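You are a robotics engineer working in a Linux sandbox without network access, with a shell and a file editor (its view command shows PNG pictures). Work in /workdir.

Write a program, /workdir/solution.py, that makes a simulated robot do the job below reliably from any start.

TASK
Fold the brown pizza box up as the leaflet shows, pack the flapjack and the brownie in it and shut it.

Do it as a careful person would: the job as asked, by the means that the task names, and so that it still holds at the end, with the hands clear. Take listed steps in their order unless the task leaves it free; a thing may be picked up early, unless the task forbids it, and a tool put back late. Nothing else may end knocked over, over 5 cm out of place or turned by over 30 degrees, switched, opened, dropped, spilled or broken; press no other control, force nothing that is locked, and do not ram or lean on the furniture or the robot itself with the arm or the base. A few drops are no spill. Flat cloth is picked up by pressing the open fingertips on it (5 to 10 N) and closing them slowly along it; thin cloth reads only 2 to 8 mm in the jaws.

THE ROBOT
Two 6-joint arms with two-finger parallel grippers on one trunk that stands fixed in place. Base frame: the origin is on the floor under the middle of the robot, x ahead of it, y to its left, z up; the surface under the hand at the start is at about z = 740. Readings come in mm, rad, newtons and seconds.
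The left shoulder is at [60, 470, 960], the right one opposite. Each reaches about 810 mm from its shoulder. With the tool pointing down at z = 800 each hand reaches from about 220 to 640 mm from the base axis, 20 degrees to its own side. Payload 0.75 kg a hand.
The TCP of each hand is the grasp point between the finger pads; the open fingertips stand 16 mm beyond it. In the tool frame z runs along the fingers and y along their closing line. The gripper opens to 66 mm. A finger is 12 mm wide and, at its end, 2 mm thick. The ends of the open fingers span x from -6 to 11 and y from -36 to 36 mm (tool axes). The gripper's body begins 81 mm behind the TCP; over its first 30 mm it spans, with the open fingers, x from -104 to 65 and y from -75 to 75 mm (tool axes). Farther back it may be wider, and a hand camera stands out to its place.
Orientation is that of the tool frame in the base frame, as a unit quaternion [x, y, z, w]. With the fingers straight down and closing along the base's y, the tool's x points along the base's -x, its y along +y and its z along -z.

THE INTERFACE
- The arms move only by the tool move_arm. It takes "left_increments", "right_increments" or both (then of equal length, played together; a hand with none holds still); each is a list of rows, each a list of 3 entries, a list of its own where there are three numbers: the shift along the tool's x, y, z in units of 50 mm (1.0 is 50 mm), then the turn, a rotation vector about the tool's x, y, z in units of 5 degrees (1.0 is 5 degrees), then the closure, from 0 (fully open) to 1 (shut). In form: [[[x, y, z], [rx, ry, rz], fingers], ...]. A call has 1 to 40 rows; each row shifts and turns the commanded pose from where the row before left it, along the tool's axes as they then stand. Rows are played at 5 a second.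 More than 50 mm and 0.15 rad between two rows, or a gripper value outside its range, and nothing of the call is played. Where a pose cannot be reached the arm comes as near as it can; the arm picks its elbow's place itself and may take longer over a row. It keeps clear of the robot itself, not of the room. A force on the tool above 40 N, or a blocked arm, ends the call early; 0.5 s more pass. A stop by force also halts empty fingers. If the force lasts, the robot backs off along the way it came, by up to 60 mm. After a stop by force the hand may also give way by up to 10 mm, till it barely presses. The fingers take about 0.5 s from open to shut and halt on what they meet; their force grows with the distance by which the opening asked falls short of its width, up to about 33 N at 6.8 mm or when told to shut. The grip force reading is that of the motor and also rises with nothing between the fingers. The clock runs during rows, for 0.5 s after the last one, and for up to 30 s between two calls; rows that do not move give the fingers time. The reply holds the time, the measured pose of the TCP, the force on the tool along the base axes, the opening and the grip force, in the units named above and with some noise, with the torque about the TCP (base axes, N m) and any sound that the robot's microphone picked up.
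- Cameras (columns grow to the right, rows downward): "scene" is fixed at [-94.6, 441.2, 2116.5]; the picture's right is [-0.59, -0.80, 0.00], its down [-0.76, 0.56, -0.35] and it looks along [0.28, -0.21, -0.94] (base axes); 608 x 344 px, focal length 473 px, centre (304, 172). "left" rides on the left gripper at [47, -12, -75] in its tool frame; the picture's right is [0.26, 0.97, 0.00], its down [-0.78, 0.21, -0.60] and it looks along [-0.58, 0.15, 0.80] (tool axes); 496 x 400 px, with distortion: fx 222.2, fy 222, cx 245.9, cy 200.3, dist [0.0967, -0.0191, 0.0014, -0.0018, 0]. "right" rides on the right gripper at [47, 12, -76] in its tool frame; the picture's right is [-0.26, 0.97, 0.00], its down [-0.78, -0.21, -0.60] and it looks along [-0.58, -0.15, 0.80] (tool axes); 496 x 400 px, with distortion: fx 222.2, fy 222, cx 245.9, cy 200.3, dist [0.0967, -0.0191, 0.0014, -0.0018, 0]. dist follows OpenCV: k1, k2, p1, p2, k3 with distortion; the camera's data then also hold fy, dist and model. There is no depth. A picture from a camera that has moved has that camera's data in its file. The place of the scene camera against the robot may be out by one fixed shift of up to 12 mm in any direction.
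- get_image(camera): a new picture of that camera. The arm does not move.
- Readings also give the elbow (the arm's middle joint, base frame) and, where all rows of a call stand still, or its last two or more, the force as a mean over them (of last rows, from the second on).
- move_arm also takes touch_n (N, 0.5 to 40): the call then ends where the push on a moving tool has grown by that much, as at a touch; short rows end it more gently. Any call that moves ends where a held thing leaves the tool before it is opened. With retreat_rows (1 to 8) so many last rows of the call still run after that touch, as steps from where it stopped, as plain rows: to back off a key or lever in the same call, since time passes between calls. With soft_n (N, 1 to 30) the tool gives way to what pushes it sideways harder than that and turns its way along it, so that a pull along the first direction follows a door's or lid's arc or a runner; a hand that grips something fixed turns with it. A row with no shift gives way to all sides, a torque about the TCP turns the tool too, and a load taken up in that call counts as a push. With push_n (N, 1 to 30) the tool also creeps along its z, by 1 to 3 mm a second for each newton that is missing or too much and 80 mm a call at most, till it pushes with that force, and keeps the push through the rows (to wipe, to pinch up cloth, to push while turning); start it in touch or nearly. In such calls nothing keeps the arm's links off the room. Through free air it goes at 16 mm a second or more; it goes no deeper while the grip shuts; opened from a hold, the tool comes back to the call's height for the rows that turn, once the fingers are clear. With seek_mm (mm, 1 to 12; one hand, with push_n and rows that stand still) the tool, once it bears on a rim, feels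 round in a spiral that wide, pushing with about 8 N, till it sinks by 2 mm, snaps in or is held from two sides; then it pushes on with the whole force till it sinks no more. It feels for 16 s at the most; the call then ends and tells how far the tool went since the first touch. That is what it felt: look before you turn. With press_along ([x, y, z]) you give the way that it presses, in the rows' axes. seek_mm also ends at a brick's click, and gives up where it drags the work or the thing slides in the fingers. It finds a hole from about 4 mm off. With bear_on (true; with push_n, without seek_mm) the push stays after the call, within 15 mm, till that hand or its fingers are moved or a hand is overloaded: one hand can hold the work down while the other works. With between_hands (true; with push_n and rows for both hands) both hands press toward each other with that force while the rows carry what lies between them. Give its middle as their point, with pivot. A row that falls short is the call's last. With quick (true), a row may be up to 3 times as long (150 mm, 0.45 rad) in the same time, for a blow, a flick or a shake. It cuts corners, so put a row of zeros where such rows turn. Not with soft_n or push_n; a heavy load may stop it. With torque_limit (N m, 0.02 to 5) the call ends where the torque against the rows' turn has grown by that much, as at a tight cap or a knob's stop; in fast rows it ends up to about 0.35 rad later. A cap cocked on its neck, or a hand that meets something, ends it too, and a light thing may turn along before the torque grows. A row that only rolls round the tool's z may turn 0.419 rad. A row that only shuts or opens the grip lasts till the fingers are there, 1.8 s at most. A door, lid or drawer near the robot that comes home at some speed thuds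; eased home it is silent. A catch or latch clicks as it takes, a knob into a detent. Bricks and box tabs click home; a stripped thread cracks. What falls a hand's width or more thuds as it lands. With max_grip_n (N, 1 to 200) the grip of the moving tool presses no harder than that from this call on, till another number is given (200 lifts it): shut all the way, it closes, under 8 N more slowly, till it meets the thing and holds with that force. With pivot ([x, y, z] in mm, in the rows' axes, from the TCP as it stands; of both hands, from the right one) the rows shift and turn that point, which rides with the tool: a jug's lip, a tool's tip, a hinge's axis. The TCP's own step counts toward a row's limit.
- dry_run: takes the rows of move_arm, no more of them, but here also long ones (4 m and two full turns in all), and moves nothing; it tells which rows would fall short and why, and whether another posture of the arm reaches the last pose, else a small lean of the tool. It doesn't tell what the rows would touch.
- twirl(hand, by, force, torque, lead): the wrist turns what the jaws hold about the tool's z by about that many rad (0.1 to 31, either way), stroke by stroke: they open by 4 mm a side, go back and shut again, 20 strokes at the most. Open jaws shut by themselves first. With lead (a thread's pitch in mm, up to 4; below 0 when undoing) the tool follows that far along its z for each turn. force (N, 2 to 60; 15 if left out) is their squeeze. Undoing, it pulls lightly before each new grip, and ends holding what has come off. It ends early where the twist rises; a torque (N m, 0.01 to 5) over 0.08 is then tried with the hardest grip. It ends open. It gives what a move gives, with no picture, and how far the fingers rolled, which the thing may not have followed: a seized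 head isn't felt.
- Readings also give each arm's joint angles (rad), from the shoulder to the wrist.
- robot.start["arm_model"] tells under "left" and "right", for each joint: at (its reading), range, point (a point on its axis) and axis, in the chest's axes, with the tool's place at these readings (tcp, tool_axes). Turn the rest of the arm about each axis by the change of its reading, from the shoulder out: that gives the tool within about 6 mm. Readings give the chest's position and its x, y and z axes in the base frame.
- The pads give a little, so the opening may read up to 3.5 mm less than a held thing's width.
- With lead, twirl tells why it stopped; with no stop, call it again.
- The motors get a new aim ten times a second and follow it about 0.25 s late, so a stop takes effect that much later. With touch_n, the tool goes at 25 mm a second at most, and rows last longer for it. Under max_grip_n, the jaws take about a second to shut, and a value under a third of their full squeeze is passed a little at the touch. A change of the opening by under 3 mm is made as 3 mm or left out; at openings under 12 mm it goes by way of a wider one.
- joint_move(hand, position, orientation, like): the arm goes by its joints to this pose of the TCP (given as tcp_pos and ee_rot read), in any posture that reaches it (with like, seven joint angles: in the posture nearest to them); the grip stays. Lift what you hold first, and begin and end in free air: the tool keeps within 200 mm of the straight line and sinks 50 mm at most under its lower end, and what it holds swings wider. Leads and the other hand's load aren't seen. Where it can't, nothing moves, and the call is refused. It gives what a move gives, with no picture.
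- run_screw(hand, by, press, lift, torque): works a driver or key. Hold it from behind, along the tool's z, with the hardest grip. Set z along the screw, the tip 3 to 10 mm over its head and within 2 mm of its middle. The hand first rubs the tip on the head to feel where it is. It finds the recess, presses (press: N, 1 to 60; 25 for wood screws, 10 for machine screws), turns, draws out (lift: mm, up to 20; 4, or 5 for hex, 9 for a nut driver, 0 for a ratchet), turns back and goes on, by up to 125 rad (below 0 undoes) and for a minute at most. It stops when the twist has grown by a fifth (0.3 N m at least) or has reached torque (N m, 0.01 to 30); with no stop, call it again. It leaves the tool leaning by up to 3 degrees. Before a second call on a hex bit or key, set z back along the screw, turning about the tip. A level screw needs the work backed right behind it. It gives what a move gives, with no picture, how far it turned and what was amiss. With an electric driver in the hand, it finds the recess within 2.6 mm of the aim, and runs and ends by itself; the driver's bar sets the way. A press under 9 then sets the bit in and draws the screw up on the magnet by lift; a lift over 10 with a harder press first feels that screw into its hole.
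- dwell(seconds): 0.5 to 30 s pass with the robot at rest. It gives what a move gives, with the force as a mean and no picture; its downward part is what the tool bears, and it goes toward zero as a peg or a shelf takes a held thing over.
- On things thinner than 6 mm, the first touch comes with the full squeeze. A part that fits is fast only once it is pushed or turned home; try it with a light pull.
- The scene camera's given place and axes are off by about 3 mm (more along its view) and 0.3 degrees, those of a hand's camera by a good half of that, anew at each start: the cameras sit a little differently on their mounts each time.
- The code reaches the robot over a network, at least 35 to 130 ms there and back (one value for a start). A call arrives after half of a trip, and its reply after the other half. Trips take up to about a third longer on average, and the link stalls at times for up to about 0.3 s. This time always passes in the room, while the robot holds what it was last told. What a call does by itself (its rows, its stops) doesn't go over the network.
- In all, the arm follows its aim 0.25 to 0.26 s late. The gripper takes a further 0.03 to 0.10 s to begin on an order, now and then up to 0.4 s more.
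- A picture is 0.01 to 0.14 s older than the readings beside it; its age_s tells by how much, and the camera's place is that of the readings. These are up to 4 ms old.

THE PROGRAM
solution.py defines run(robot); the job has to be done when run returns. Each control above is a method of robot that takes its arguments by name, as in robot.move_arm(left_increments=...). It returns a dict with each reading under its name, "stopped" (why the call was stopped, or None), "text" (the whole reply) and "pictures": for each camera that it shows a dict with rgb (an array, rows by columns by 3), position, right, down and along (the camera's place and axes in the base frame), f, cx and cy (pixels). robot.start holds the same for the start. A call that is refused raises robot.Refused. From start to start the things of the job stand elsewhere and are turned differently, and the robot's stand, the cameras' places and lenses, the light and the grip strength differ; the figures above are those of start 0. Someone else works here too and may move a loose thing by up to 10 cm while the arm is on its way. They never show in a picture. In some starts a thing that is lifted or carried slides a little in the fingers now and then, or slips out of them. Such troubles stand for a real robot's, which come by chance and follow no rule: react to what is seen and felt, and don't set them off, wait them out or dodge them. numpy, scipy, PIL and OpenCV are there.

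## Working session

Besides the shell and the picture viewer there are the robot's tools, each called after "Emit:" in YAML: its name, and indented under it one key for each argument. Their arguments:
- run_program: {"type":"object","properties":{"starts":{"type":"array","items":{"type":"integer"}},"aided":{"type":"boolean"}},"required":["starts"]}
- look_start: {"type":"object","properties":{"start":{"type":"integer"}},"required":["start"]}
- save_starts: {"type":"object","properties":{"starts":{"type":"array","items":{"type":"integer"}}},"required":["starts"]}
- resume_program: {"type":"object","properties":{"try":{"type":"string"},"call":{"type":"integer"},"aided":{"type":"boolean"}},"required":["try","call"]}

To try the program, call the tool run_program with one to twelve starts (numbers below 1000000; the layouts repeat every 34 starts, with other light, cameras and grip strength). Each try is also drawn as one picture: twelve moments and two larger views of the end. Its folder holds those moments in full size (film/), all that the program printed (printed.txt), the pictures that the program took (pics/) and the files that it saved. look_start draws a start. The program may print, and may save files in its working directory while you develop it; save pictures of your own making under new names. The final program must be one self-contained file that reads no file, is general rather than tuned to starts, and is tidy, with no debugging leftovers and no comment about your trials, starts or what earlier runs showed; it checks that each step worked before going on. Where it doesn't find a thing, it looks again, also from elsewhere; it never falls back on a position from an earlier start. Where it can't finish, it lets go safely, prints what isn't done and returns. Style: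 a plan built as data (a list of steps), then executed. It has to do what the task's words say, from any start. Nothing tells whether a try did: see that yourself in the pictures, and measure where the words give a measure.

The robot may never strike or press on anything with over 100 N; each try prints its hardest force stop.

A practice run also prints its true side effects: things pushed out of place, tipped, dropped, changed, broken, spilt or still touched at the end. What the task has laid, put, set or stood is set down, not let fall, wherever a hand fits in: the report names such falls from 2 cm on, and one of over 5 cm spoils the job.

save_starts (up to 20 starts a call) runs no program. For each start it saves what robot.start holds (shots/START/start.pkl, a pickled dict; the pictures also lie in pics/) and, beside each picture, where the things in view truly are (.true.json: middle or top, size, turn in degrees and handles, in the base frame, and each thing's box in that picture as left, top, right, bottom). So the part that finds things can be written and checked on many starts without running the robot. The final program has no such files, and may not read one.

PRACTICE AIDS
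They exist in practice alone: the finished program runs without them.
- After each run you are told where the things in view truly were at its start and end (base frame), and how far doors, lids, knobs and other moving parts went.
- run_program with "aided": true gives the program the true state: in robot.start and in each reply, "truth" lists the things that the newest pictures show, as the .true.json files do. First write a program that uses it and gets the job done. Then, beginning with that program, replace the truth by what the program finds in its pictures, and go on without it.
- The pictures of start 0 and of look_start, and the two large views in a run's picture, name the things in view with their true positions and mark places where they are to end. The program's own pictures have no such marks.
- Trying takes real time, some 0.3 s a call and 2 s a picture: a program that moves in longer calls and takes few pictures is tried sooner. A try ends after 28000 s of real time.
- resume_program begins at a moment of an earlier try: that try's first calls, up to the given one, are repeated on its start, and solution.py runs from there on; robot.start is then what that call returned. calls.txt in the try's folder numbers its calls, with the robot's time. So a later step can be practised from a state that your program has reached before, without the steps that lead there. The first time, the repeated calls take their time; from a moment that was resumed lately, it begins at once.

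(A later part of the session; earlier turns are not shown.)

```bash
cd /workdir; cat src/g_steps.py
```

```text
# ---------------------------------------------------------------- the steps

SIDES = {'right': 1, 'left': -1}
FRONT = ('front wall', 'wall top', 'inner wall')
FRONT_EARS = ('right front ear', 'left front ear')
WALLS = ('right wall', 'left wall')
LID = ('back wall', 'lid', 'flap', 'right wing', 'left wing')
SPRING_BACK = .585                     # a crease that is held for SETTING seconds keeps this share of its angle
SETTING = 7
HOVER = 100.0
EDGE_PUSH = 17.0
TILTS = (15, 28, 40)                   # of fingers that press on card; leaning farther, they slide


def leaning(lean, side, flip):
    """Fingers down, leaning toward x and toward y; the jaws close along x."""
    return turn('y', -lean) @ turn('x', side) @ pointing(0, 0, 90 * flip)


def rear_tip(hand, gap):
    """The lowest corner of the rear finger of a leaning hand, in the hand's own frame."""
    return shift(-5 * np.sign(round(hand[2, 0], 1)), -np.sign(hand[0, 1]) * gap / 2)


def on_arc(angle, radius, height=0.0):
    """x and z of a point on a panel that is folded up by the angle, in the frame of its crease."""
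    return -radius * cos(angle), height + radius * sin(angle)


def push(angle, inward, onward):
    """A force on a panel that is folded up by the angle: toward its crease, and round it."""
    return inward * cos(angle) + onward * sin(angle), 0, onward * cos(angle) - inward * sin(angle)


def within(pose, **beats):
    return {beat: [way.within(pose) for way in ways] for beat, ways in beats.items()}


def pressing(spots):
    """Roles that hold the box down with shut fingers on one of the spots."""
    for spot, azimuth, tilt, roll in itertools.product(spots, range(0, 360, 45), TILTS, range(0, 360, 90)):
        above, near, on = (shift(*spot, z) @ pointing(azimuth, tilt, roll) for z in (HOVER, CARD + 9, CARD))
        yield Role({'hold': [Way(above, 0), Way(near, 0), Way(on, 0, -3 * UP, pace=3), Way(on, 0, -12 * UP, rest=2)],
                    'let go': [Way(on, 0, -6 * UP), Way(near, 0, pace=5), Way(above, 0)]}, cost=(tilt / 25) ** 2)


def pinch(angles, panel, side, u, v, tilt, flip):
    """The hand astride an upright panel at a point of the blank; a tilt above zero points it toward the lid."""
    part = shift(z=-TABLE) @ BOX.parts(BOX.state(angles))[BOX.names.index(panel)]
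    hand = turn('z', 90 + side * (90 - tilt)) @ turn('y', 90) @ turn('z', 90 * flip)
    return part @ shift(side * u, v, CARD / 2) @ hand


def standing_walls(angles):
    return [(wall, side) for wall, side in zip(WALLS, SIDES.values()) if angles[wall] > 70]


def wall_grips(angles, places, tilts):
    """Poses astride the side walls that stand."""
    for (wall, side), v, tilt, flip in itertools.product(standing_walls(angles), places, tilts, (1, -1)):
        yield pinch(angles, wall, side, 86.5 + 32 + abs(tilt) / 8, v, tilt, flip)


def taking(pose, gap=44):
    return [Way(shift(z=65) @ pose, gap), Way(pose, gap, rest=1), Way(pose, 0, rest=3)]


def leaving(pose, gap=30):
    return [Way(pose, gap, rest=2), Way(shift(z=65) @ pose, gap)]


def check_pinch(hand):
    if not 1 < hand.arm.width < 6:
        raise Trouble(f'the {hand.arm.name} hand has no card in it')


class Step:
    title = ''
    order = ()                         # of the beats of all its parts
    touched = ()                       # the panels that the leading hand may touch
    course = [{}]                      # angles that the box goes through; the last are the result
    mishaps = []                       # angles that it may be left with instead
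    supports = np.zeros((0, 2))        # points in the box's frame that need the table under them
    focus = (0, 0)                     # the point from above which the result shows

    def parts(self, angles):
        """The roles for the leading hand; then for each part of the other hand its roles, what they touch,
        and through how many stages of the course they stay, if not through all."""
        raise NotImplementedError

    def situation(self, angles):
        """What the roles depend on, as far as it can come to differ from what was planned."""
        return None

    def make_ready(self, rig, later):
        """Do one thing that has to come first, and tell whether there was any."""
        return False

    def perform(self, rig, *hands):
        raise NotImplementedError

    def done(self, rig):
        raise NotImplementedError


class Crease(Step):
    """Lift a flat panel by its edge, and bend it so far over that it springs back to the angle wanted."""
    order = ('hold', 'touch', 'push', 'flick', 'reach', 'bend', 'back', 'let go')

    def __init__(self, panel, length, angle, least, carried=()):
        self.title, self.panel, self.length = f'fold up the {panel}', panel, length
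        self.angle, self.least, self.peak, self.reached = angle, least, angle / SPRING_BACK, None
        self.touched, self.crease, self.slips = (panel, *carried), BOX.panels[panel].crease, 0
        self.course = [{panel: a} for a in (60, 120, self.peak)] + [{panel: angle} | dict.fromkeys(carried, -30)]
        self.mishaps = [{panel: a} | dict.fromkeys(carried, 0) for a in (0, 20, 40, 65)]
        self.supports = apply(self.crease, np.array([[-length - 10, 0, 0], [100, 0, 0]]))[:, :2]
        self.focus = self.supports[1]

    def situation(self, angles):
        return self.slips or None

    def parts(self, angles):
        spots = apply(self.crease, grid([90, 115, 140], [0], [0]))[:, :2]
        return [(self.lifting(angles.get(self.panel, 0), side, flip) for side in (-35, -25, -15, 15, 25, 35)
                 for flip in (1, -1)), (pressing(spots), ())]

    def lifting(self, start, side, flip):
        hand, edge, radius = leaning(9, side, flip), self.length, self.length - 12

        def at(x, z, gap=OPEN, **more):
            return Way(shift(x, 0, z) @ hand @ inv(rear_tip(hand, gap)), gap, **more)

        def on_face(angle, force, gap=22, **more):
            x, z = on_arc(angle - atan(CARD / 2, radius), radius, CARD / 2)
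            return at(x, z, gap, load=push(angle, 0, force), **more)

        def under_edge(angle):
            x, z = on_arc(angle, edge)
            return at(x + 1, max(z - 14, 1), load=(4, 0, 1.5 * (z > 15)), pace=6)

        outside, rest, inward, beats = -edge - 11, self.peak * SPRING_BACK, EDGE_PUSH + 2 * self.slips, {}
        above = at(outside, HOVER - 10)
        if start < 10:
            beats = dict(
                touch=[above, at(outside, 12), at(outside, 0, load=(0, 0, -6), pace=4, rest=1)],
                push=[at(outside + 2, 0, load=(0, 0, -2)), at(-edge, 0, load=(0, 0, -2), pace=3),
                      at(-edge, 0, load=push(0, 9, 0)), at(-edge, 0, load=push(0, inward, 0), rest=1)],
                flick=[at(*on_arc(a, edge), load=push(a, inward, min(a, 5.5))) for a in (0, 15, 29, 40, 50)])
            above, start = at(*on_arc(42, edge + 30)), 20
        arc = [under_edge(a) for a in (15, 25, 35, 45, 60, 75) if a > min(start - 12, 50)]
        over = [on_face(a, 4, pace=8) for a in np.linspace(88, self.peak - 12, 7)[1:]]
        beats.update(
            reach=[above, at(outside - 4, 40), at(outside, on_arc(max(start - 12, 0), edge)[1] / 2 + 1, pace=10)],
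            bend=[*arc, on_face(88, 4, rest=1), *over, on_face(self.peak, 4, pace=4, rest=1)],
            back=[on_face(a, 0) for a in np.linspace(self.peak, rest, 6)[1:]]
            + [on_face(rest - 24, 0, 44), at(on_arc(rest - 24, radius)[0], HOVER - 10, 44)])
        return Role(within(self.crease, **beats), cost=abs(abs(side) - 22) / 6)

    def finger(self, hand):
        """At what angle about the crease the rear fingertip is, and how far from the crease."""
        tip = inv(hand.frame @ self.crease) @ hand.arm.tip
        x, _, z = (tip @ rear_tip(tip, hand.arm.gap))[:3, 3] - [0, 0, CARD / 2]
        return atan(z, -x) + atan(CARD / 2, np.hypot(x, z)), np.hypot(x, z)

    def flick(self, hand, holder):
        """Push on the edge so hard that friction carries it up with the finger."""
        hand.come('touch')
        hand.feel('touch', UP)
        if hand.feel('push', self.crease[:3, 0], holder) > 9:
            raise Trouble('the finger rode over the edge')
        pushing = -hand.arm.force @ (hand.frame @ self.crease)[:3, 0]
        more = np.clip(EDGE_PUSH / max(pushing, 1), 1, 1.25)
        first, *rest = [replace(way, load=more * way.load) for way in hand.role.beats['flick']]
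        hand.follow([replace(first, rest=1), *rest], holder)
        if not 5 < self.finger(hand)[0] < 110:
            self.slips += 1
            raise Trouble('the finger slipped off the edge')

    def perform(self, rig, hand, holder):
        holder.hold_down(27)
        if 'flick' in hand.role.beats:
            self.flick(hand, holder)
        else:
            hand.come('reach')
        hand.play('reach', holder)
        hand.play('bend', holder)
        for force in range(6, 25, 2):
            if self.finger(hand)[0] > self.peak - 2:
                break
            load = self.crease[:3, :3] @ push(self.peak, 0, force)
            hand.follow([replace(hand.role.beats['bend'][-1], load=load)], holder)
        rig.wait(SETTING)
        self.reached = self.finger(hand)[0]
        hand.play('back', holder)
        holder.play('let go')

    def done(self, rig):
        angle = rig.room.box.angles[self.panel]
        if self.reached and self.angle / 2 < angle < self.least:
            self.peak = min(self.reached + (self.angle - angle) / SPRING_BACK, self.peak + 8, 168)
        self.reached = None
        return angle >= self.least


class Ear(Step):
    """Pinch an ear from above and twist it in."""
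    order = ('hold', 'take', 'twist', 'back', 'let go')
    peak = 151

    def __init__(self, side, end):
        self.panel, self.side, self.end = f'{side} {end} ear', SIDES[side], 1 if end == 'back' else -1
        self.title, self.touched, self.twisted = f'fold in the {self.panel}', (self.panel,), False
        self.wall = f'{side} wall'
        self.course = [{self.panel: a, self.wall: 90} for a in (self.peak, 88)]
        self.mishaps = [{self.panel: a} for a in (-45, -15, 15)]

    def parts(self, angles):
        spots = grid([-45 * self.side], [-180, -40, 40, 130])
        return [(self.twisting(angles, tilt, flip) for tilt in (-15, 0, 15) for flip in (1, -1)), (pressing(spots), ())]

    def twisting(self, angles, tilt, flip):
        def at(angle, wall=91):
            return pinch({self.panel: angle, self.wall: wall}, self.panel, self.side, 86.5 + 34, self.end * (88.3 + 44),
                         tilt, flip)

        start = angles[self.panel]
        return Role({'take': taking(at(start, angles[self.wall]), 58),
                     'twist': [Way(at(a), 0) for a in np.linspace(start, self.peak, 16)[1:]],
                     'back': [Way(at(a), 0) for a in np.linspace(self.peak, 88, 6)[1:]] + leaving(at(88))},
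                    cost=abs(tilt) / 2)

    def perform(self, rig, hand, holder):
        holder.hold_down(18)
        hand.come('take')
        hand.play('take')
        check_pinch(hand)
        hand.play('twist')
        rig.wait(SETTING)
        check_pinch(hand)
        self.twisted = True
        hand.play('back')
        holder.play('let go')

    def done(self, rig):
        return self.twisted and rig.room.box.angles[self.panel] > 55


class RaiseFront(Step):
    """Tip the box up by a side wall, put a finger under the front and fold that up at its lowest crease."""
    title = 'fold up the front wall'
    order = ('take', 'tip', 'under', 'lower', 'hold', 'fold', 'back', 'let go')
    touched = FRONT
    course = [{'front wall': a} for a in (20, 92, 48)]
    mishaps = [{'front wall': a} for a in (0, 15, 30)]
    supports = np.array([[0, -150.]])
    focus = (0, -40)

    def parts(self, angles):
        return [(self.folding(side, flip) for side in (-30, -15, 0, 15, 30) for flip in (1, -1)),
                (map(self.tipping, wall_grips(angles, (-20, 10, 40), (-40, -20, 0))), WALLS),
                (pressing(grid([-25, 25], [0, 35])), ())]

    @staticmethod
    def tipping(grip):
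        lid_end = shift(y=372)
        return Role({'take': taking(grip), 'tip': [Way(lid_end @ turn('x', -4.5) @ inv(lid_end) @ grip, 0, pace=6)],
                     'lower': [Way(shift(z=2) @ grip, 0, pace=6)] + leaving(shift(z=2) @ grip, 44)})

    @staticmethod
    def folding(side, flip):
        def at(x, z, lean, **more):
            hand = leaning(lean, side, flip)
            return Way(shift(x, 0, z) @ hand @ inv(rear_tip(hand, OPEN)), **more)

        return Role(within(
            BOX.panels['front wall'].crease,
            under=[at(-175, 60, 50), at(-165, 8, 50), at(-100, 8, 50, pace=10), at(-95, 18, 50, pace=10)],
            fold=[at(*on_arc(a, r), lean, pace=10)
                  for a, r, lean in ((25, 95, 45), (45, 92, 35), (60, 90, 25), (75, 90, 15), (92, 90, 10))],
            back=[at(*on_arc(a, r), 10) for a, r in ((70, 90), (45, 105), (42, 150))] + [at(-130, 140, 10)]),
            cost=abs(side) / 8)

    def perform(self, rig, hand, lifter, holder):
        hand.come('under')
        lifter.come('take')
        lifter.play('take')
        check_pinch(lifter)
        lifter.play('tip')
        check_pinch(lifter)
        hand.play('under')
        lifter.play('lower')
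        holder.hold_down(20, look=False)
        hand.play('fold')
        rig.wait(3)
        hand.play('back')
        holder.play('let go')

    def done(self, rig):
        return rig.room.box.angles['front wall'] > 36


class RollFront(Step):
    """Roll the inner wall over the front ears, then squeeze and rock it till its tabs click into the base."""
    title = 'roll the inner wall over and lock it'
    order = ('hold', 'roll', 'clasp', 'let go', 'squeeze', 'rock', 'leave')
    touched = FRONT + FRONT_EARS
    course = [dict(zip(FRONT, (90, 80, 100))) | dict.fromkeys(FRONT_EARS + WALLS, 90)]
    mishaps = [dict(zip(FRONT, angles)) for angles in ((48, 0, 0), (52, 30, 15), (52, 54, 32), (55, 50, 60))]
    focus = (0, -40)

    def situation(self, angles):
        """Whether the front is curled so far already that a push on the inner wall would flatten it."""
        return sum(angles[panel] for panel in FRONT) > 145 or None

    def parts(self, angles):
        curled = self.situation(angles)
        return [(self.rolling(curled, side, flip) for side in (-20, -10, 0, 10, 20) for flip in (1, -1)),
                (pressing(grid([-25, 25], [35, 70])), ())]

    @staticmethod
    def rolling(curled, side, flip):
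        def astride(x, z, lean, gap, **more):
            return Way(shift(x, 0, z) @ leaning(lean, side, flip), gap, **more)

        def ahead(x, z, lean, load=(0, 0, 0), pace=8):
            return Way(astride(x, z, lean, OPEN).pose @ shift(y=-flip * OPEN / 2), OPEN, load, pace)

        def behind(x, z, lean, gap=OPEN, load=(0, 0, 0), pace=8):
            return Way(astride(x, z, lean, gap).pose @ shift(y=flip * gap / 2), gap, load, pace)

        if curled:
            roll = [behind(-90, 90, 40), behind(-55, 30, 40, pace=12), behind(-20, 40, 32, load=(3, 0, 0)),
                    behind(-2, 44, 26, 56, (5, 0, 0)), behind(-2, 42, 22, 42, (5, 0, 0))]
            clasp = [behind(-2, 36, 12, 36, (4, 0, -3), 4), astride(13, 26, 0, 29, pace=4, rest=1)]
        else:
            over = [ahead(*on_arc(90 + a, 24, 58.6), 25 if a < 30 else 15, np.add(push(90 + a, 0, 6), (2, 0, 0)))
                    for a in range(20, 121, 20)]
            roll = [ahead(-110, 140, 25), ahead(-95, 70, 25, pace=20), ahead(-50, 75, 25, (2, 0, 0)),
                    ahead(-3, 82.6, 25, (4, 0, 0)), *over, ahead(28, 36, 8, (0, 0, -4)), ahead(28, 28, 4, (0, 0, -3))]
            clasp = [astride(8, 24, 0, 40, rest=1), astride(13, 26, 0, 29, rest=1)]
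        return Role(within(
            BOX.panels['front wall'].crease, roll=roll, clasp=clasp,
            squeeze=[astride(7, 24, -15, 29, pace=3), astride(7, 24, -15, 0, load=(0, 0, -4), rest=3)],
            rock=[astride(x, 24, lean, 0, load=(0, 0, -4), rest=2)
                  for lean, x in ((-10, 5), (-5, 4), (0, 3.5), (4, 3.5), (-5, 3), (-12, 1))],
            leave=[astride(3.5, 24, 0, 0)] + leaving(astride(3.5, 24, 0, 0).pose, OPEN)), cost=abs(side) / 4)

    def perform(self, rig, hand, holder):
        holder.hold_down(22)
        hand.come('roll')
        rig.heard = ''
        hand.play('roll', holder)
        hand.play('clasp', holder)
        holder.play('let go')
        rig.room.box.expect_angles(self.course[-1], 5)
        rig.go_home(holder.arm)
        hand.play('squeeze')
        for _ in range(4):
            hand.play('rock')
            if 'click' in rig.heard:
                break
        hand.play('leave')

    def done(self, rig):
        return rig.room.box.angles['front wall'] > 80


class RaiseLid(Step):
    """Pinch a wing and swing the lid up about the back wall's crease, so that it stays partly raised."""
    title = 'raise the lid'
    order = ('hold', 'take', 'swing', 'back', 'let go')
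    touched = LID
    peak, rest = 72, 28
    course = [{'back wall': peak, 'lid': 6}, {'back wall': rest, 'lid': 0}]
    mishaps = [{'back wall': 0, 'lid': 0}]
    focus = (0, 150)

    def parts(self, angles):
        grips = itertools.product(SIDES, (215, 245, 275), (-45, -30, -15), (1, -1))
        return [(self.swinging(angles, *grip) for grip in grips), (pressing(grid([-30, 30], [-20, 25])), ())]

    def swinging(self, angles, side, v, tilt, flip):
        def at(angle):
            return pinch(angles | {'back wall': angle, 'lid': angle / 12}, wing, SIDES[side], 82 + 29, v, tilt, flip)

        wing, start = f'{side} wing', angles['back wall']
        free = at(self.rest)
        return Role({'take': taking(at(start)),
                     'swing': [Way(at(a), 0, pace=12) for a in np.linspace(start, self.peak, 10)[1:]],
                     'back': [Way(at(a), 0) for a in np.linspace(self.peak, self.rest, 5)[1:]]
                     + [Way(free, 30, rest=2), Way(free @ shift(z=-70), 30)]}, cost=abs(tilt + 30) / 10)

    def perform(self, rig, hand, holder):
        holder.hold_down(20)
        hand.come('take')
        hand.play('take')
        check_pinch(hand)
        hand.play('swing')
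        rig.wait(SETTING)
        hand.play('back')
        holder.play('let go')

    def done(self, rig):
        return rig.room.box.angles['back wall'] > 17


def on_lid(back_wall, lid, along, off=0.0):
    """The point so far along the lid from its crease and so far off its outer face."""
    pose = (shift(0, 91.5, CARD / 2) @ turn('x', back_wall) @ shift(y=57) @ turn('x', lid)
            @ shift(0, along, -CARD / 2 - off))
    return shift(*pose[:3, 3])


class Shut(Step):
    """One hand pushes the lid up and over; the other curls the flap in behind the front wall and presses it home."""
    title = 'shut the lid'
    order = ('take', 'raise', 'free', 'lower', 'catch', 'block', 'curl', 'tuck', 'press', 'off', 'leave')
    touched = LID
    course = [{'back wall': b, 'lid': a} for b, a in ((60, 10), (90, 24), (90, 45))] + [
        {'back wall': 89, 'lid': 92, 'flap': 87, 'right back ear': 90, 'left back ear': 90}]
    mishaps = [{'back wall': b, 'lid': a}
               for b, a in ((27, 0), (46, 12), (48, 35), (55, 55), (85, 45), (85, 65), (88, 78))]
    stages = ((45, 8, 145, 60), (62, 11, 142, 58), (80, 14, 139, 55), (90, 23, 136, 50), (90, 36, 122, 47),
              (90, 50, 108, 50), (90, 62, 95, 55))     # back wall, lid, where on the lid to push, tilt of the fingers
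    steadied = 114                     # till the lid has swung so far, the other hand holds the box

    def parts(self, angles):
        return [(self.pushing(min(angles['back wall'], 88), angles['lid'], side, roll)
                 for side in range(-40, 41, 10) for roll in range(0, 360, 45)),
                (map(self.steadying, wall_grips(angles, (-35, -27, -20), (30, 38, 46, 54))), WALLS, 2),
                ((self.tucking(side, flip) for side in (-20, -10, 0, 10, 20) for flip in (1, -1)), LID)]

    @staticmethod
    def steadying(grip):
        return Role({'take': [Way(grip @ shift(z=-90), 30), Way(grip, 30, rest=2), Way(grip, 0, (0, 0, -2), rest=3)],
                     'free': [Way(grip, 26, rest=2), Way(grip @ shift(z=-145), 26)]})

    def pushing(self, back_wall, lid, side, roll):
        def at(point, tilt, **more):
            return Way(point @ turn('x', -tilt) @ turn('y', side) @ pointing(-90, 0, roll), 0, **more)

        stages = [(b, max(a, min(lid, 62)), along, tilt) for b, a, along, tilt in self.stages if b > back_wall]
        ways = [at(on_lid(*pose), tilt, pace=10) for *pose, tilt in stages]
        steadied = sum(b + a <= self.steadied for b, a, *_ in stages)
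        return Role({
            'raise': [at(on_lid(back_wall, lid, stages[0][2], 45), stages[0][3])] + ways[:steadied],
            'lower': ways[steadied:],
            'block': [at(on_lid(90, 62, 80, 20), 55), at(shift(0, 125, 100), 50), at(shift(0, 125, 45), 35),
                      at(shift(0, 96, 45), 30, pace=10)],
            'leave': [at(shift(0, 125, 45), 30), at(shift(0, 135, HOVER + 20), 30)]}, cost=abs(side) / 8)

    @staticmethod
    def tucking(side, flip):
        def at(short, tilt, gap, onward=0, down=0):
            upper = on_lid(90, 90 - short, 143.5)
            return Way(upper @ turn('z', 90) @ leaning(tilt, side, flip) @ shift(y=-flip * gap / 2), gap,
                       (0, onward, -down), pace=8)

        first = at(25, 18, 53, 0, 2)
        return Role({
            'catch': [Way(shift(0, -60, 75) @ first.pose, 53), Way(shift(0, -6, 22) @ first.pose, 53), first],
            'curl': [at(24, 27, 46, 2, 2), replace(at(22, 35, 39, 3, 3), rest=1)],
            'tuck': [at(16, 41, 39, 3, 3), at(12, 44, 39, 3, 3), at(12, 25, 50, 0, 3), at(11, 12, OPEN, 0, 3)],
            'press': [at(5, 10, OPEN, 0, 4), at(0, 10, OPEN, 0, 6)],
            'off': [at(3, 10, OPEN), replace(at(28, 10, OPEN), pace=20)]}, cost=abs(side) / 4)

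    def perform(self, rig, pusher, steadier, tucker):
        steadying = len(pusher.role.beats['raise']) > 1
        if steadying:
            steadier.come('take')
            steadier.play('take')
            check_pinch(steadier)
        pusher.come('raise', look=not steadying)
        if steadying:
            pusher.play('raise')
            rig.wait(4)
            steadier.play('free')
        pusher.play('lower')
        rig.room.box.expect_angles({'back wall': 90, 'lid': 62}, 5)
        tucker.come('catch')
        pusher.frame = tucker.frame
        tucker.play('catch')
        pusher.play('block')
        for beat in ('curl', 'tuck', 'press'):
            tucker.play(beat, pusher)
            if tucker.lag[2] > 12 or tucker.arm.width > tucker.arm.gap + 8:
                raise Trouble('the flap did not go in')
        rig.wait(8)
        tucker.play('off')
        pusher.play('leave')

    def done(self, rig):
        """Only a slanting view shows whether the lid is all the way down."""
        box = rig.room.box
        if box.angles['back wall'] + box.angles['lid'] > 160:
            box.expect_angles(self.course[-1], 3)
            inspect(rig, [{'lid': 88}], beside=260 * box.pose[:2, 1])
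        return box.angles['back wall'] + box.angles['lid'] > 173
```

```bash
cd /workdir; cat src/h_plan.py src/i_look.py src/j_move.py src/l_run.py
```

```text
# ---------------------------------------------------------------- where the box has to lie

SPACING = np.array([20, 30, 8.])       # of the places that are weighed: x, y, yaw
SWING = np.array([1, 1, 4.])           # mm that a change of x, y and yaw counts as
LEAST_SPARE = 2.0
BAR_GAP = 20.0                         # a bar that comes nearer than this to the work is in its way
DRAG_TURN = .06                        # degrees that the flat blank can be turned for each mm that it is dragged


def box_room(room, course, places, supports=np.zeros((0, 2))):
    """How much room the box has at each of the places, while it goes through these angles."""
    poses = on_table(*places.T)
    spare = room.support(apply(poses, with_column(grid([-66, 66], [-70, 130]), 0))).min(1)
    spare = np.minimum(spare, room.support(apply(poses, with_column(supports, 0))).min(1, initial=np.inf))
    balls = thinned(np.vstack([BOX.balls(BOX.state(angles)) for angles in course]) - [0, 0, TABLE, 0], 16)
    for some in batches(np.flatnonzero(spare > 0), 500):
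        world = placed(poses[some], balls)
        spare[some] = np.minimum(spare[some], room.clearance(world, low=balls[:, 2] < 25).min(1))
    return spare


def bar_gap(bar_poses, floor, box_poses):
    """The gap between a bar and some balls that lie in the box's frame, as seen from above."""
    points = apply(inv(box_poses) @ bar_poses, with_column(BAR.border[0], 0))
    return cKDTree(floor[:, :2]).query(points[..., :2])[0].min(-1)


def crowding(bars, floor, places, gap=BAR_GAP):
    """For each bar and each place of the box, whether the bar is in the way of those balls."""
    gaps = np.array([bar_gap(bar.pose, floor, on_table(*places.T)) for bar in bars])
    return gaps.reshape(len(bars), len(places)) < gap


def in_the_way(bar, floor, places, least=BAR_GAP - 6):
    """Whether those balls come too near the bar at one place of the box, or on its way along several."""
    gaps = bar_gap(bar.pose, floor, on_table(*places.T))
    return gaps.min() < min(least, gaps[0] - 3 if len(places) > 1 else np.inf)


def move_costs(ends, starts, flat):
    """What it costs to move the box to each of the ends from each of the starts. Very short moves miss their aim."""
    far = cdist(ends * SWING, starts * SWING)
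    most_turn = SPACING[2] / 2 + DRAG_TURN * cdist(ends[:, :2], starts[:, :2]) if flat else np.inf
    return np.where(abs(ends[:, 2:] - starts[:, 2]) < most_turn, 3 + far / 150 + 3 * (far < 12), np.inf)


class Stations:
    """Weighs the places on the table for each step, and picks a row of them that takes few moves of the box."""

    def __init__(self, rig):
        self.rig, self.known = rig, {}
        axes = [np.arange(240, 750, SPACING[0]), np.arange(-360, 421, SPACING[1]),
                rig.room.box.state[2] + np.arange(-88, 89, SPACING[2])]
        self.places, self.shape = grid(*axes), tuple(map(len, axes))

    def spare(self, casting, step, angles, places):
        room = box_room(self.rig.room, [angles | change for change in step.course], places, step.supports)
        return np.array([min(free, casting.best(place).spare) if free > 0 else 0 for place, free in zip(places, room)])

    def weighed(self, step, angles, now=False):
        """The places that are free before the step, in numbered regions, what each has to spare for the step,
        and the floor that the step needs."""
        key = step, step.situation(angles) if now else None
            casting, free = Casting(self.rig, step, angles, now), box_room(self.rig.room, [angles], self.places) > 3
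            regions = ndimage.label(free.reshape(self.shape), np.ones((3, 3, 3)))[0].ravel()
            spare = np.zeros(len(free))
            spare[free] = self.spare(casting, step, angles, self.places[free])
            self.known[key] = regions, spare, casting.floor

    def choose(self, steps, moves):
        """A place for each of the steps. The more moves the first has had, the less another is worth."""
        here, angles, bars = self.rig.room.box.state[:3], self.rig.room.box.angles, list(self.rig.room.bars)
        places = np.vstack([self.places, here])
        reached, total, crowded, history = np.array([len(self.places)]), np.zeros(1), np.zeros((len(bars), 1), bool), []
        for step in steps:
            regions, spare, floor = self.weighed(step, angles, not history)
            regions = np.r_[regions, regions[self.nearest_free(regions, here)]]
            staying = reached[-1] == len(self.places)
            spare = np.r_[spare, self.spare(Casting(self.rig, step, angles, not history), step, angles, here[None])
                          if staying else 0]
            able = np.flatnonzero(spare >= LEAST_SPARE)
            crowds = crowding(bars, floor, places[able], BAR_GAP + 10 * (able < len(self.places)))
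            before, least = np.zeros(len(able), int), np.zeros(len(able))
            for some in batches(np.arange(len(able)), 100):
                moving = move_costs(places[able[some]], places[reached], not standing_walls(angles))
                moving[regions[able[some], None] != regions[reached]] = np.inf
                moving[able[some] == len(self.places)] = np.inf
                moving += 0 if history else .5 + 2 * moves
                parking = np.einsum('b,bn,bm->nm', [bar.parking for bar in bars], crowds[:, some], ~crowded)
                costs = total + np.where(able[some, None] == reached, 0, moving) + parking
                before[some], least[some] = costs.argmin(1), costs.min(1)
            if not np.isfinite(least).any():
                raise Trouble(f'no place on the table to {step.title}')
            history.append((able, before))
            crowded = crowded[:, before] | crowds
            reached, total = able, least + np.maximum(16 - spare[able], 0) ** 2 / 20
            angles = angles | step.course[-1]
        k, row = total.argmin(), []
        for able, before in reversed(history):
            row.insert(0, places[able[k]])
            k = before[k]
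        return row

    def needs(self, steps, row):
        """In turn, the floor that each move of the box and each step needs, and the box's places meanwhile."""
        place, angles, needs = self.rig.room.box.state[:3], self.rig.room.box.angles, []
        for step, station in zip(steps, row):
            if not np.allclose(place, station):
                needs.append((floor_balls([angles]), self.path(step, angles, place, station)))
            needs.append((self.weighed(step, angles)[2], station[None]))
            place, angles = station, angles | step.course[-1]
        return needs

    def nearest_free(self, regions, place):
        return np.where(regions > 0, norm((self.places - place) * SWING, axis=1), np.inf).argmin()

    def path(self, step, angles, start, end):
        """Places that lead from one place to another, in straight stretches, and round the bars if that can be."""
        room, floor = self.rig.room, floor_balls([angles])
        free = self.places[self.weighed(step, angles)[0] > 0]
        hindrance = 1 + 8 * crowding(room.bars, floor, free).sum(0)
        a, b = cKDTree(free / SPACING).query_pairs(1.8, output_type='ndarray').T
        lengths = norm((free[a] - free[b]) * SWING, axis=1) * (hindrance[a] + hindrance[b])
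        k, last = (norm((free - place) * SWING, axis=1).argmin() for place in (start, end))
        toward, corners = dijkstra(coo_matrix((lengths, (a, b)), (len(free),) * 2), False, last, True)[1], []
        while k >= 0:
            corners.append(free[k])
            k = toward[k]
        corners, path = corners + [end], [start]
        crowded = crowding(room.bars, floor, np.array(corners[2:] + [end]), BAR_GAP - 6).any(1)
        avoided = list(itertools.compress(room.bars, ~crowded))
        while corners:
            for k in reversed(range(len(corners))):
                line = np.linspace(path[-1], corners[k], int(norm((corners[k] - path[-1]) * SWING) / 15) + 2)
                spare = box_room(room, [angles], line)
                if spare.min() > min(3, spare[0] - 1) and not any(in_the_way(bar, floor, line) for bar in avoided):
                    break
            path, corners = path + list(line[1:]), corners[k + 1:]


# ---------------------------------------------------------------- keeping track of the things

ASIDE = [(0, 0), (-130, 0), (0, 130), (0, -130)]       # where to look from, one after another
CLEAR_LEAD = 120                       # pixels by which one guess has to beat the others
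WORK_MIDDLE = np.array([400, 100, TABLE])


def varied(postures, count, start):
    """So many postures that differ as much as can be, in a handy order."""
    weight = np.array([2, 2, 2, 1, 1.5, .7])
    chosen = [postures[norm(postures - start, axis=1).argmin()]]
    while len(chosen) < count:
        chosen.append(postures[cdist(postures * weight, np.array(chosen) * weight).min(1).argmax()])
    tours = [[chosen[0], *rest] for rest in itertools.permutations(chosen[1:])]
    return min(tours, key=lambda tour: norm(np.diff(tour, axis=0), axis=1).sum())


def look_around(rig, target, count):
    """Views of the target, so many from each hand."""
    views = []
    for arm in rig.arms:
        for far in range(380, 700, 50):
            postures = rig.viewpoints(arm, target, [far, far + 60], [0, 15, 28, 40, 50])
            if len(postures) > 60:
                break
        for q in varied(postures, count, arm.goal) if len(postures) else []:
            with suppress(Trouble):
                rig.travel(arm, q, OPEN)
                views.append(rig.look(arm))
        rig.go_home(arm)
    return views


def survey(rig, bars):
    """Find the blank, calibrate both arms on it, and find the leaflet and the bars."""
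    room, pictures = rig.room, rig.robot.start['pictures']
    first = [View(pictures['scene'])] + [View(pictures[arm.name], arm) for arm in rig.arms]
    for arm in sorted(rig.arms, key=lambda arm: -arm.tip[2, 3]):
        rig.go_home(arm)
    for attempt in range(3):
        scene = rig.look()
        views = look_around(rig, WORK_MIDDLE, 2) if attempt else first
        room.box = find_box([scene] + views, [{}], np.arange(-180, 180, 6.), LOOSE)
        if room.box:
            views = look_around(rig, apply(room.box.pose, np.array([[0, 20, 0]]))[0], 6)
            if calibrate(rig.arms, views, room.box):
                room.leaflet = find_leaflet(table_map([scene] + views))
                if room.leaflet is not None:
                    break
    else:
        raise Trouble('the blank and the leaflet were not both found')
    rig.wait(.5)
    for arm in rig.arms:
        arm.sync()
    for bar in bars:
        if not find_bar([scene] + views, room, bar):
            seek_bar(rig, bar)
        room.bars.append(bar)


def seek_bar(rig, bar):
    """Look for a lost bar where the scene's camera suggests, where it last was, and then along the table."""
    views = [rig.look()]
    place, score = likeliest_place(views, rig.room, bar)
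    targets = [np.r_[place[:2], TABLE]] * int(score > .9) + [bar.pose[:3, 3]]
    for target in targets + list(apply(rig.room.leaflet, grid([-230], (-250, 0, -500, 250, 500), [0]))):
        with suppress(Trouble):
            views.append(rig.look_over(target, height=380))
            if find_bar(views[-1:], rig.room, bar):
                return
    raise Trouble(f'the {bar.name} was not found')


def miss_bars(view, room):
    """Note the bars that ought to show in a view and do not."""
    for bar in room.bars:
        belief = bar.roughly(4, 2)
        fit = fit_outline(view.of_bar(bar, room.box), BAR, belief.state, belief.cov, TIGHT, NARROW)
        bar.lost |= fit.due > 25 and (fit.share < .4 or norm(fit.state[:2] - bar.state[:2]) > 10)


def seek_box(rig, guesses):
    """Find the box anew, folded as in one of the guesses."""
    box = rig.room.box
    for aside in ASIDE:
        views = [rig.look(), rig.look_over(apply(box.pose, np.array([[0, 60, 0]]))[0], aside, 450)]
        yaws = box.state[2] + np.arange(-60, 61, 6.)
        found = find_box(views, [box.angles | guess for guess in guesses], yaws, TIGHT)
        if found:
            return box.expect_place(found.state[:3], 8, 3)
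    raise Trouble('the box was not found')


def inspect(rig, guesses, focus=(0, 0), beside=(0, 0)):
    """Find out by looking where the box lies, which guess about its angles holds, and how large they are.

    Where the pictures do not tell the guesses apart, the first is taken.
    """
    box = rig.room.box
    for attempt, least_share in enumerate((.72, .6)):
        beliefs, scores, seen = [], np.zeros(len(guesses)), False
        scores[0] = CLEAR_LEAD / 2
        for guess in guesses:
            belief = box.roughly(10, 3, 3)
            belief.expect_angles(guess, 12)
            beliefs.append(belief)
        for aside in ASIDE[:3]:
            view = rig.look_over(apply(box.pose, np.array([[*focus, 0]]))[0], np.add(beside, aside))
            fits = [fit_outline(view, BOX, belief.state, belief.cov, TIGHT, WIDE[2:]) for belief in beliefs]
            if max(fit.share for fit in fits) < least_share:
                continue
            for belief, fit in zip(beliefs, fits):
                belief.state, belief.cov = fit.state, fit.cov
            surest = max(fits, key=lambda fit: fit.share)
            scores += view.agreement(BOX, [np.r_[surest.state[:3], fit.state[3:]] for fit in fits], surest.camera)
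            best, seen = beliefs[scores.argmax()], True
            rivals = [score for score, belief in zip(scores, beliefs) if abs(belief.state - best.state).max() > 25]
            if scores.max() > max(rivals, default=0) + CLEAR_LEAD:
                break
        if seen:
            box.state, box.cov = best.state, best.cov
            miss_bars(view, rig.room)
            return
        if attempt == 0:
            seek_box(rig, guesses)
    raise Trouble('the box does not look as it should')


# ---------------------------------------------------------------- moving the box


class Slide(Step):
    """Take the box by a side wall, or press on the flat blank with both fingertips, and slide it along a path."""
    order = ('take', 'leave')
    touched = WALLS

    def parts(self, angles):
        grips = list(wall_grips(angles, (-45, 0, 45), (-40, -20, 0, 20, 40)))
        return [map(self.pinching, grips) if grips else self.dragging()]

    @staticmethod
    def pinching(grip):
        return Role({'take': taking(grip) + [Way(shift(z=2) @ grip, 0)], 'leave': leaving(grip)},
                    cost=4 * (1 + grip[2, 2]) * 5 + abs(grip[1, 3]) / 20)

    @staticmethod
    def dragging():
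        for v, azimuth, tilt, roll in itertools.product((-35, 35, 235), range(0, 360, 30), TILTS, (0, 180)):
            hand = pointing(azimuth, tilt, roll)
            above, near, on = (shift(0, v, z + 5 * sin(tilt)) @ hand for z in (70, CARD + 9, CARD))
            yield Role({'take': [Way(above), Way(near), Way(on, load=-3 * UP, pace=3), Way(on, load=-14 * UP, rest=1)],
                        'leave': [Way(on), Way(near, pace=5), Way(above)]}, cost=abs(tilt - 30) / 6 + v / 60)

    def leg(self, rig, path):
        """The hand and the role that get farthest along the path, and how far."""
        part, options = Casting(rig, self, rig.room.box.angles).lead, []
        for arm in rig.arms:
            q, spare = map(np.array, zip(*(part.fitness(arm, rig.room, on_table(*place)) for place in path)))
            spare[1:][abs(np.diff(q, axis=0)).max((2, 3)) > 60] = -1
            spare = np.minimum.accumulate(spare)
            for role, own in zip(part.roles, spare.T):
                count = max((own > 3).sum(), min((own > 0).sum(), 3))
                options.append((count, min(own[count - 1], 15) - role.cost, arm, role))
        count, _, arm, role = max(options, key=lambda option: option[:2])
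        if count < 2:
            raise Trouble('no hand can move the box')
        return Hand(rig, arm, role), count

    def along(self, rig, path):
        box = rig.room.box
        hand, count = self.leg(rig, path)
        hand.come('take')
        held = hand.role.beats['take'][-1]
        if held.gap:
            hand.feel('take', UP)
        else:
            hand.play('take')
            check_pinch(hand)
        held, lag = held.within(inv(box.pose) @ hand.frame), hand.lag
        ways = []
        for before, place in zip(path, path[1:count]):
            way = held.within(on_table(*place))
            heading = unit((way.pose - on_table(*before) @ held.pose)[:3, 3])
            ways.append(replace(way, load=way.load - .3 * way.load[2] * heading, pace=16))
        rig.go(hand.arm, ways)
        hand.frame = on_table(*path[count - 1]) @ inv(box.pose) @ hand.frame
        goal, onward = ways[-1].pose[:2, 3] + hand.frame[:2, :2] @ lag[:2], np.zeros(2)
        for _ in range(2):
            short = goal - hand.arm.tip[:2, 3]
            if norm(short) > 2:
                onward = (onward + short) / max(1, norm(onward + short) / 12)
                rig.go(hand.arm, [replace(ways[-1], pace=5)], shift(*onward))
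        box.expect_place(path[count - 1], 10, 3)
        hand.play('leave')


# ---------------------------------------------------------------- the plan and carrying it out

ATTEMPTS = 6
PREPARATIONS = 20                      # moves of the box or the bars ahead of one step


def make_plan(flapjack, brownie):
    """The leaflet's steps, with the bars packed before the lid is shut."""
    return [
        *[Crease(f'{side} wall', 57.7, 89, 85, [f'{side} front ear', f'{side} back ear']) for side in SIDES],
        *[Ear(side, end) for end in ('front', 'back') for side in SIDES],
        RaiseFront(),
        RollFront(),
        *[Crease(f'{side} wing', 50, 91, 86) for side in SIDES],
        Crease('flap', 50, 62, 45),
        RaiseLid(),
        Pack(flapjack, 36, 2),
        Pack(brownie, -31, -88),
        Shut(),
    ]


def prepare(rig, stations, steps):
    """Bring the box to where the first of the steps can be done, with no bar in the way. Gives its cast."""
    room, moves = rig.room, 0
    for _ in range(PREPARATIONS):
        for bar in room.bars:
            if bar.lost:
                seek_bar(rig, bar)
        if steps[0].make_ready(rig, steps[1:]):
            continue
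        needs = stations.needs(steps, stations.choose(steps, moves))
        if any(make_way(rig, bar, needs) for bar in room.bars):
            continue
        floor, places = needs[0]
        blocking = [bar for bar in room.bars if in_the_way(bar, floor, places, 4)]
        if any(nudge(rig, bar, TOP_CONTACTS) for bar in blocking):
            continue
        if blocking:
            raise Trouble('a bar is in the way')
        if len(places) == 1:
            return Casting(rig, steps[0], room.box.angles).best(places[0])
        Slide().along(rig, places)
        rig.withdraw()
        inspect(rig, [{}])
        moves += 1
    raise Trouble('the box did not get to its place')


def seen_done(rig, step, guesses):
    """Take the hands away and look whether the step has worked."""
    for _ in range(2):
        rig.recover()
        try:
            inspect(rig, guesses, step.focus)
            return step.done(rig)
        except Trouble as trouble:
            print(f'{step.title}: {trouble}')
    raise Trouble('the box cannot be made out')


def carry_out(rig, stations, steps):
    """Do the first of the steps, till it is seen to be done."""
    step = steps[0]
    for _ in range(ATTEMPTS):
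        guesses = [{}]
        try:
            cast = prepare(rig, stations, steps)
            guesses += step.mishaps + step.course[-1:]
            lead, *helps = cast.roles
            step.perform(rig, Hand(rig, cast.arm, lead), *(Hand(rig, rig.other(cast.arm), role) for role in helps))
            guesses.reverse()
        except Trouble as trouble:
            print(f'{step.title}: {trouble}')
        if seen_done(rig, step, guesses):
            return
    raise Trouble(f'could not {step.title}')


def run(robot):
    rig, bars = Rig(robot), [Bar(name) for name in TINTS]
    plan = make_plan(*bars)
    try:
        survey(rig, bars)
        stations = Stations(rig)
        while plan:
            carry_out(rig, stations, plan)
            plan.pop(0)
        print('The box is folded, packed and shut.')
    except (Trouble, robot.Refused) as trouble:
        print(f'Given up: {trouble}. Not done:', '; '.join(step.title for step in plan))
        with suppress(Trouble, robot.Refused):
            rig.recover()
```

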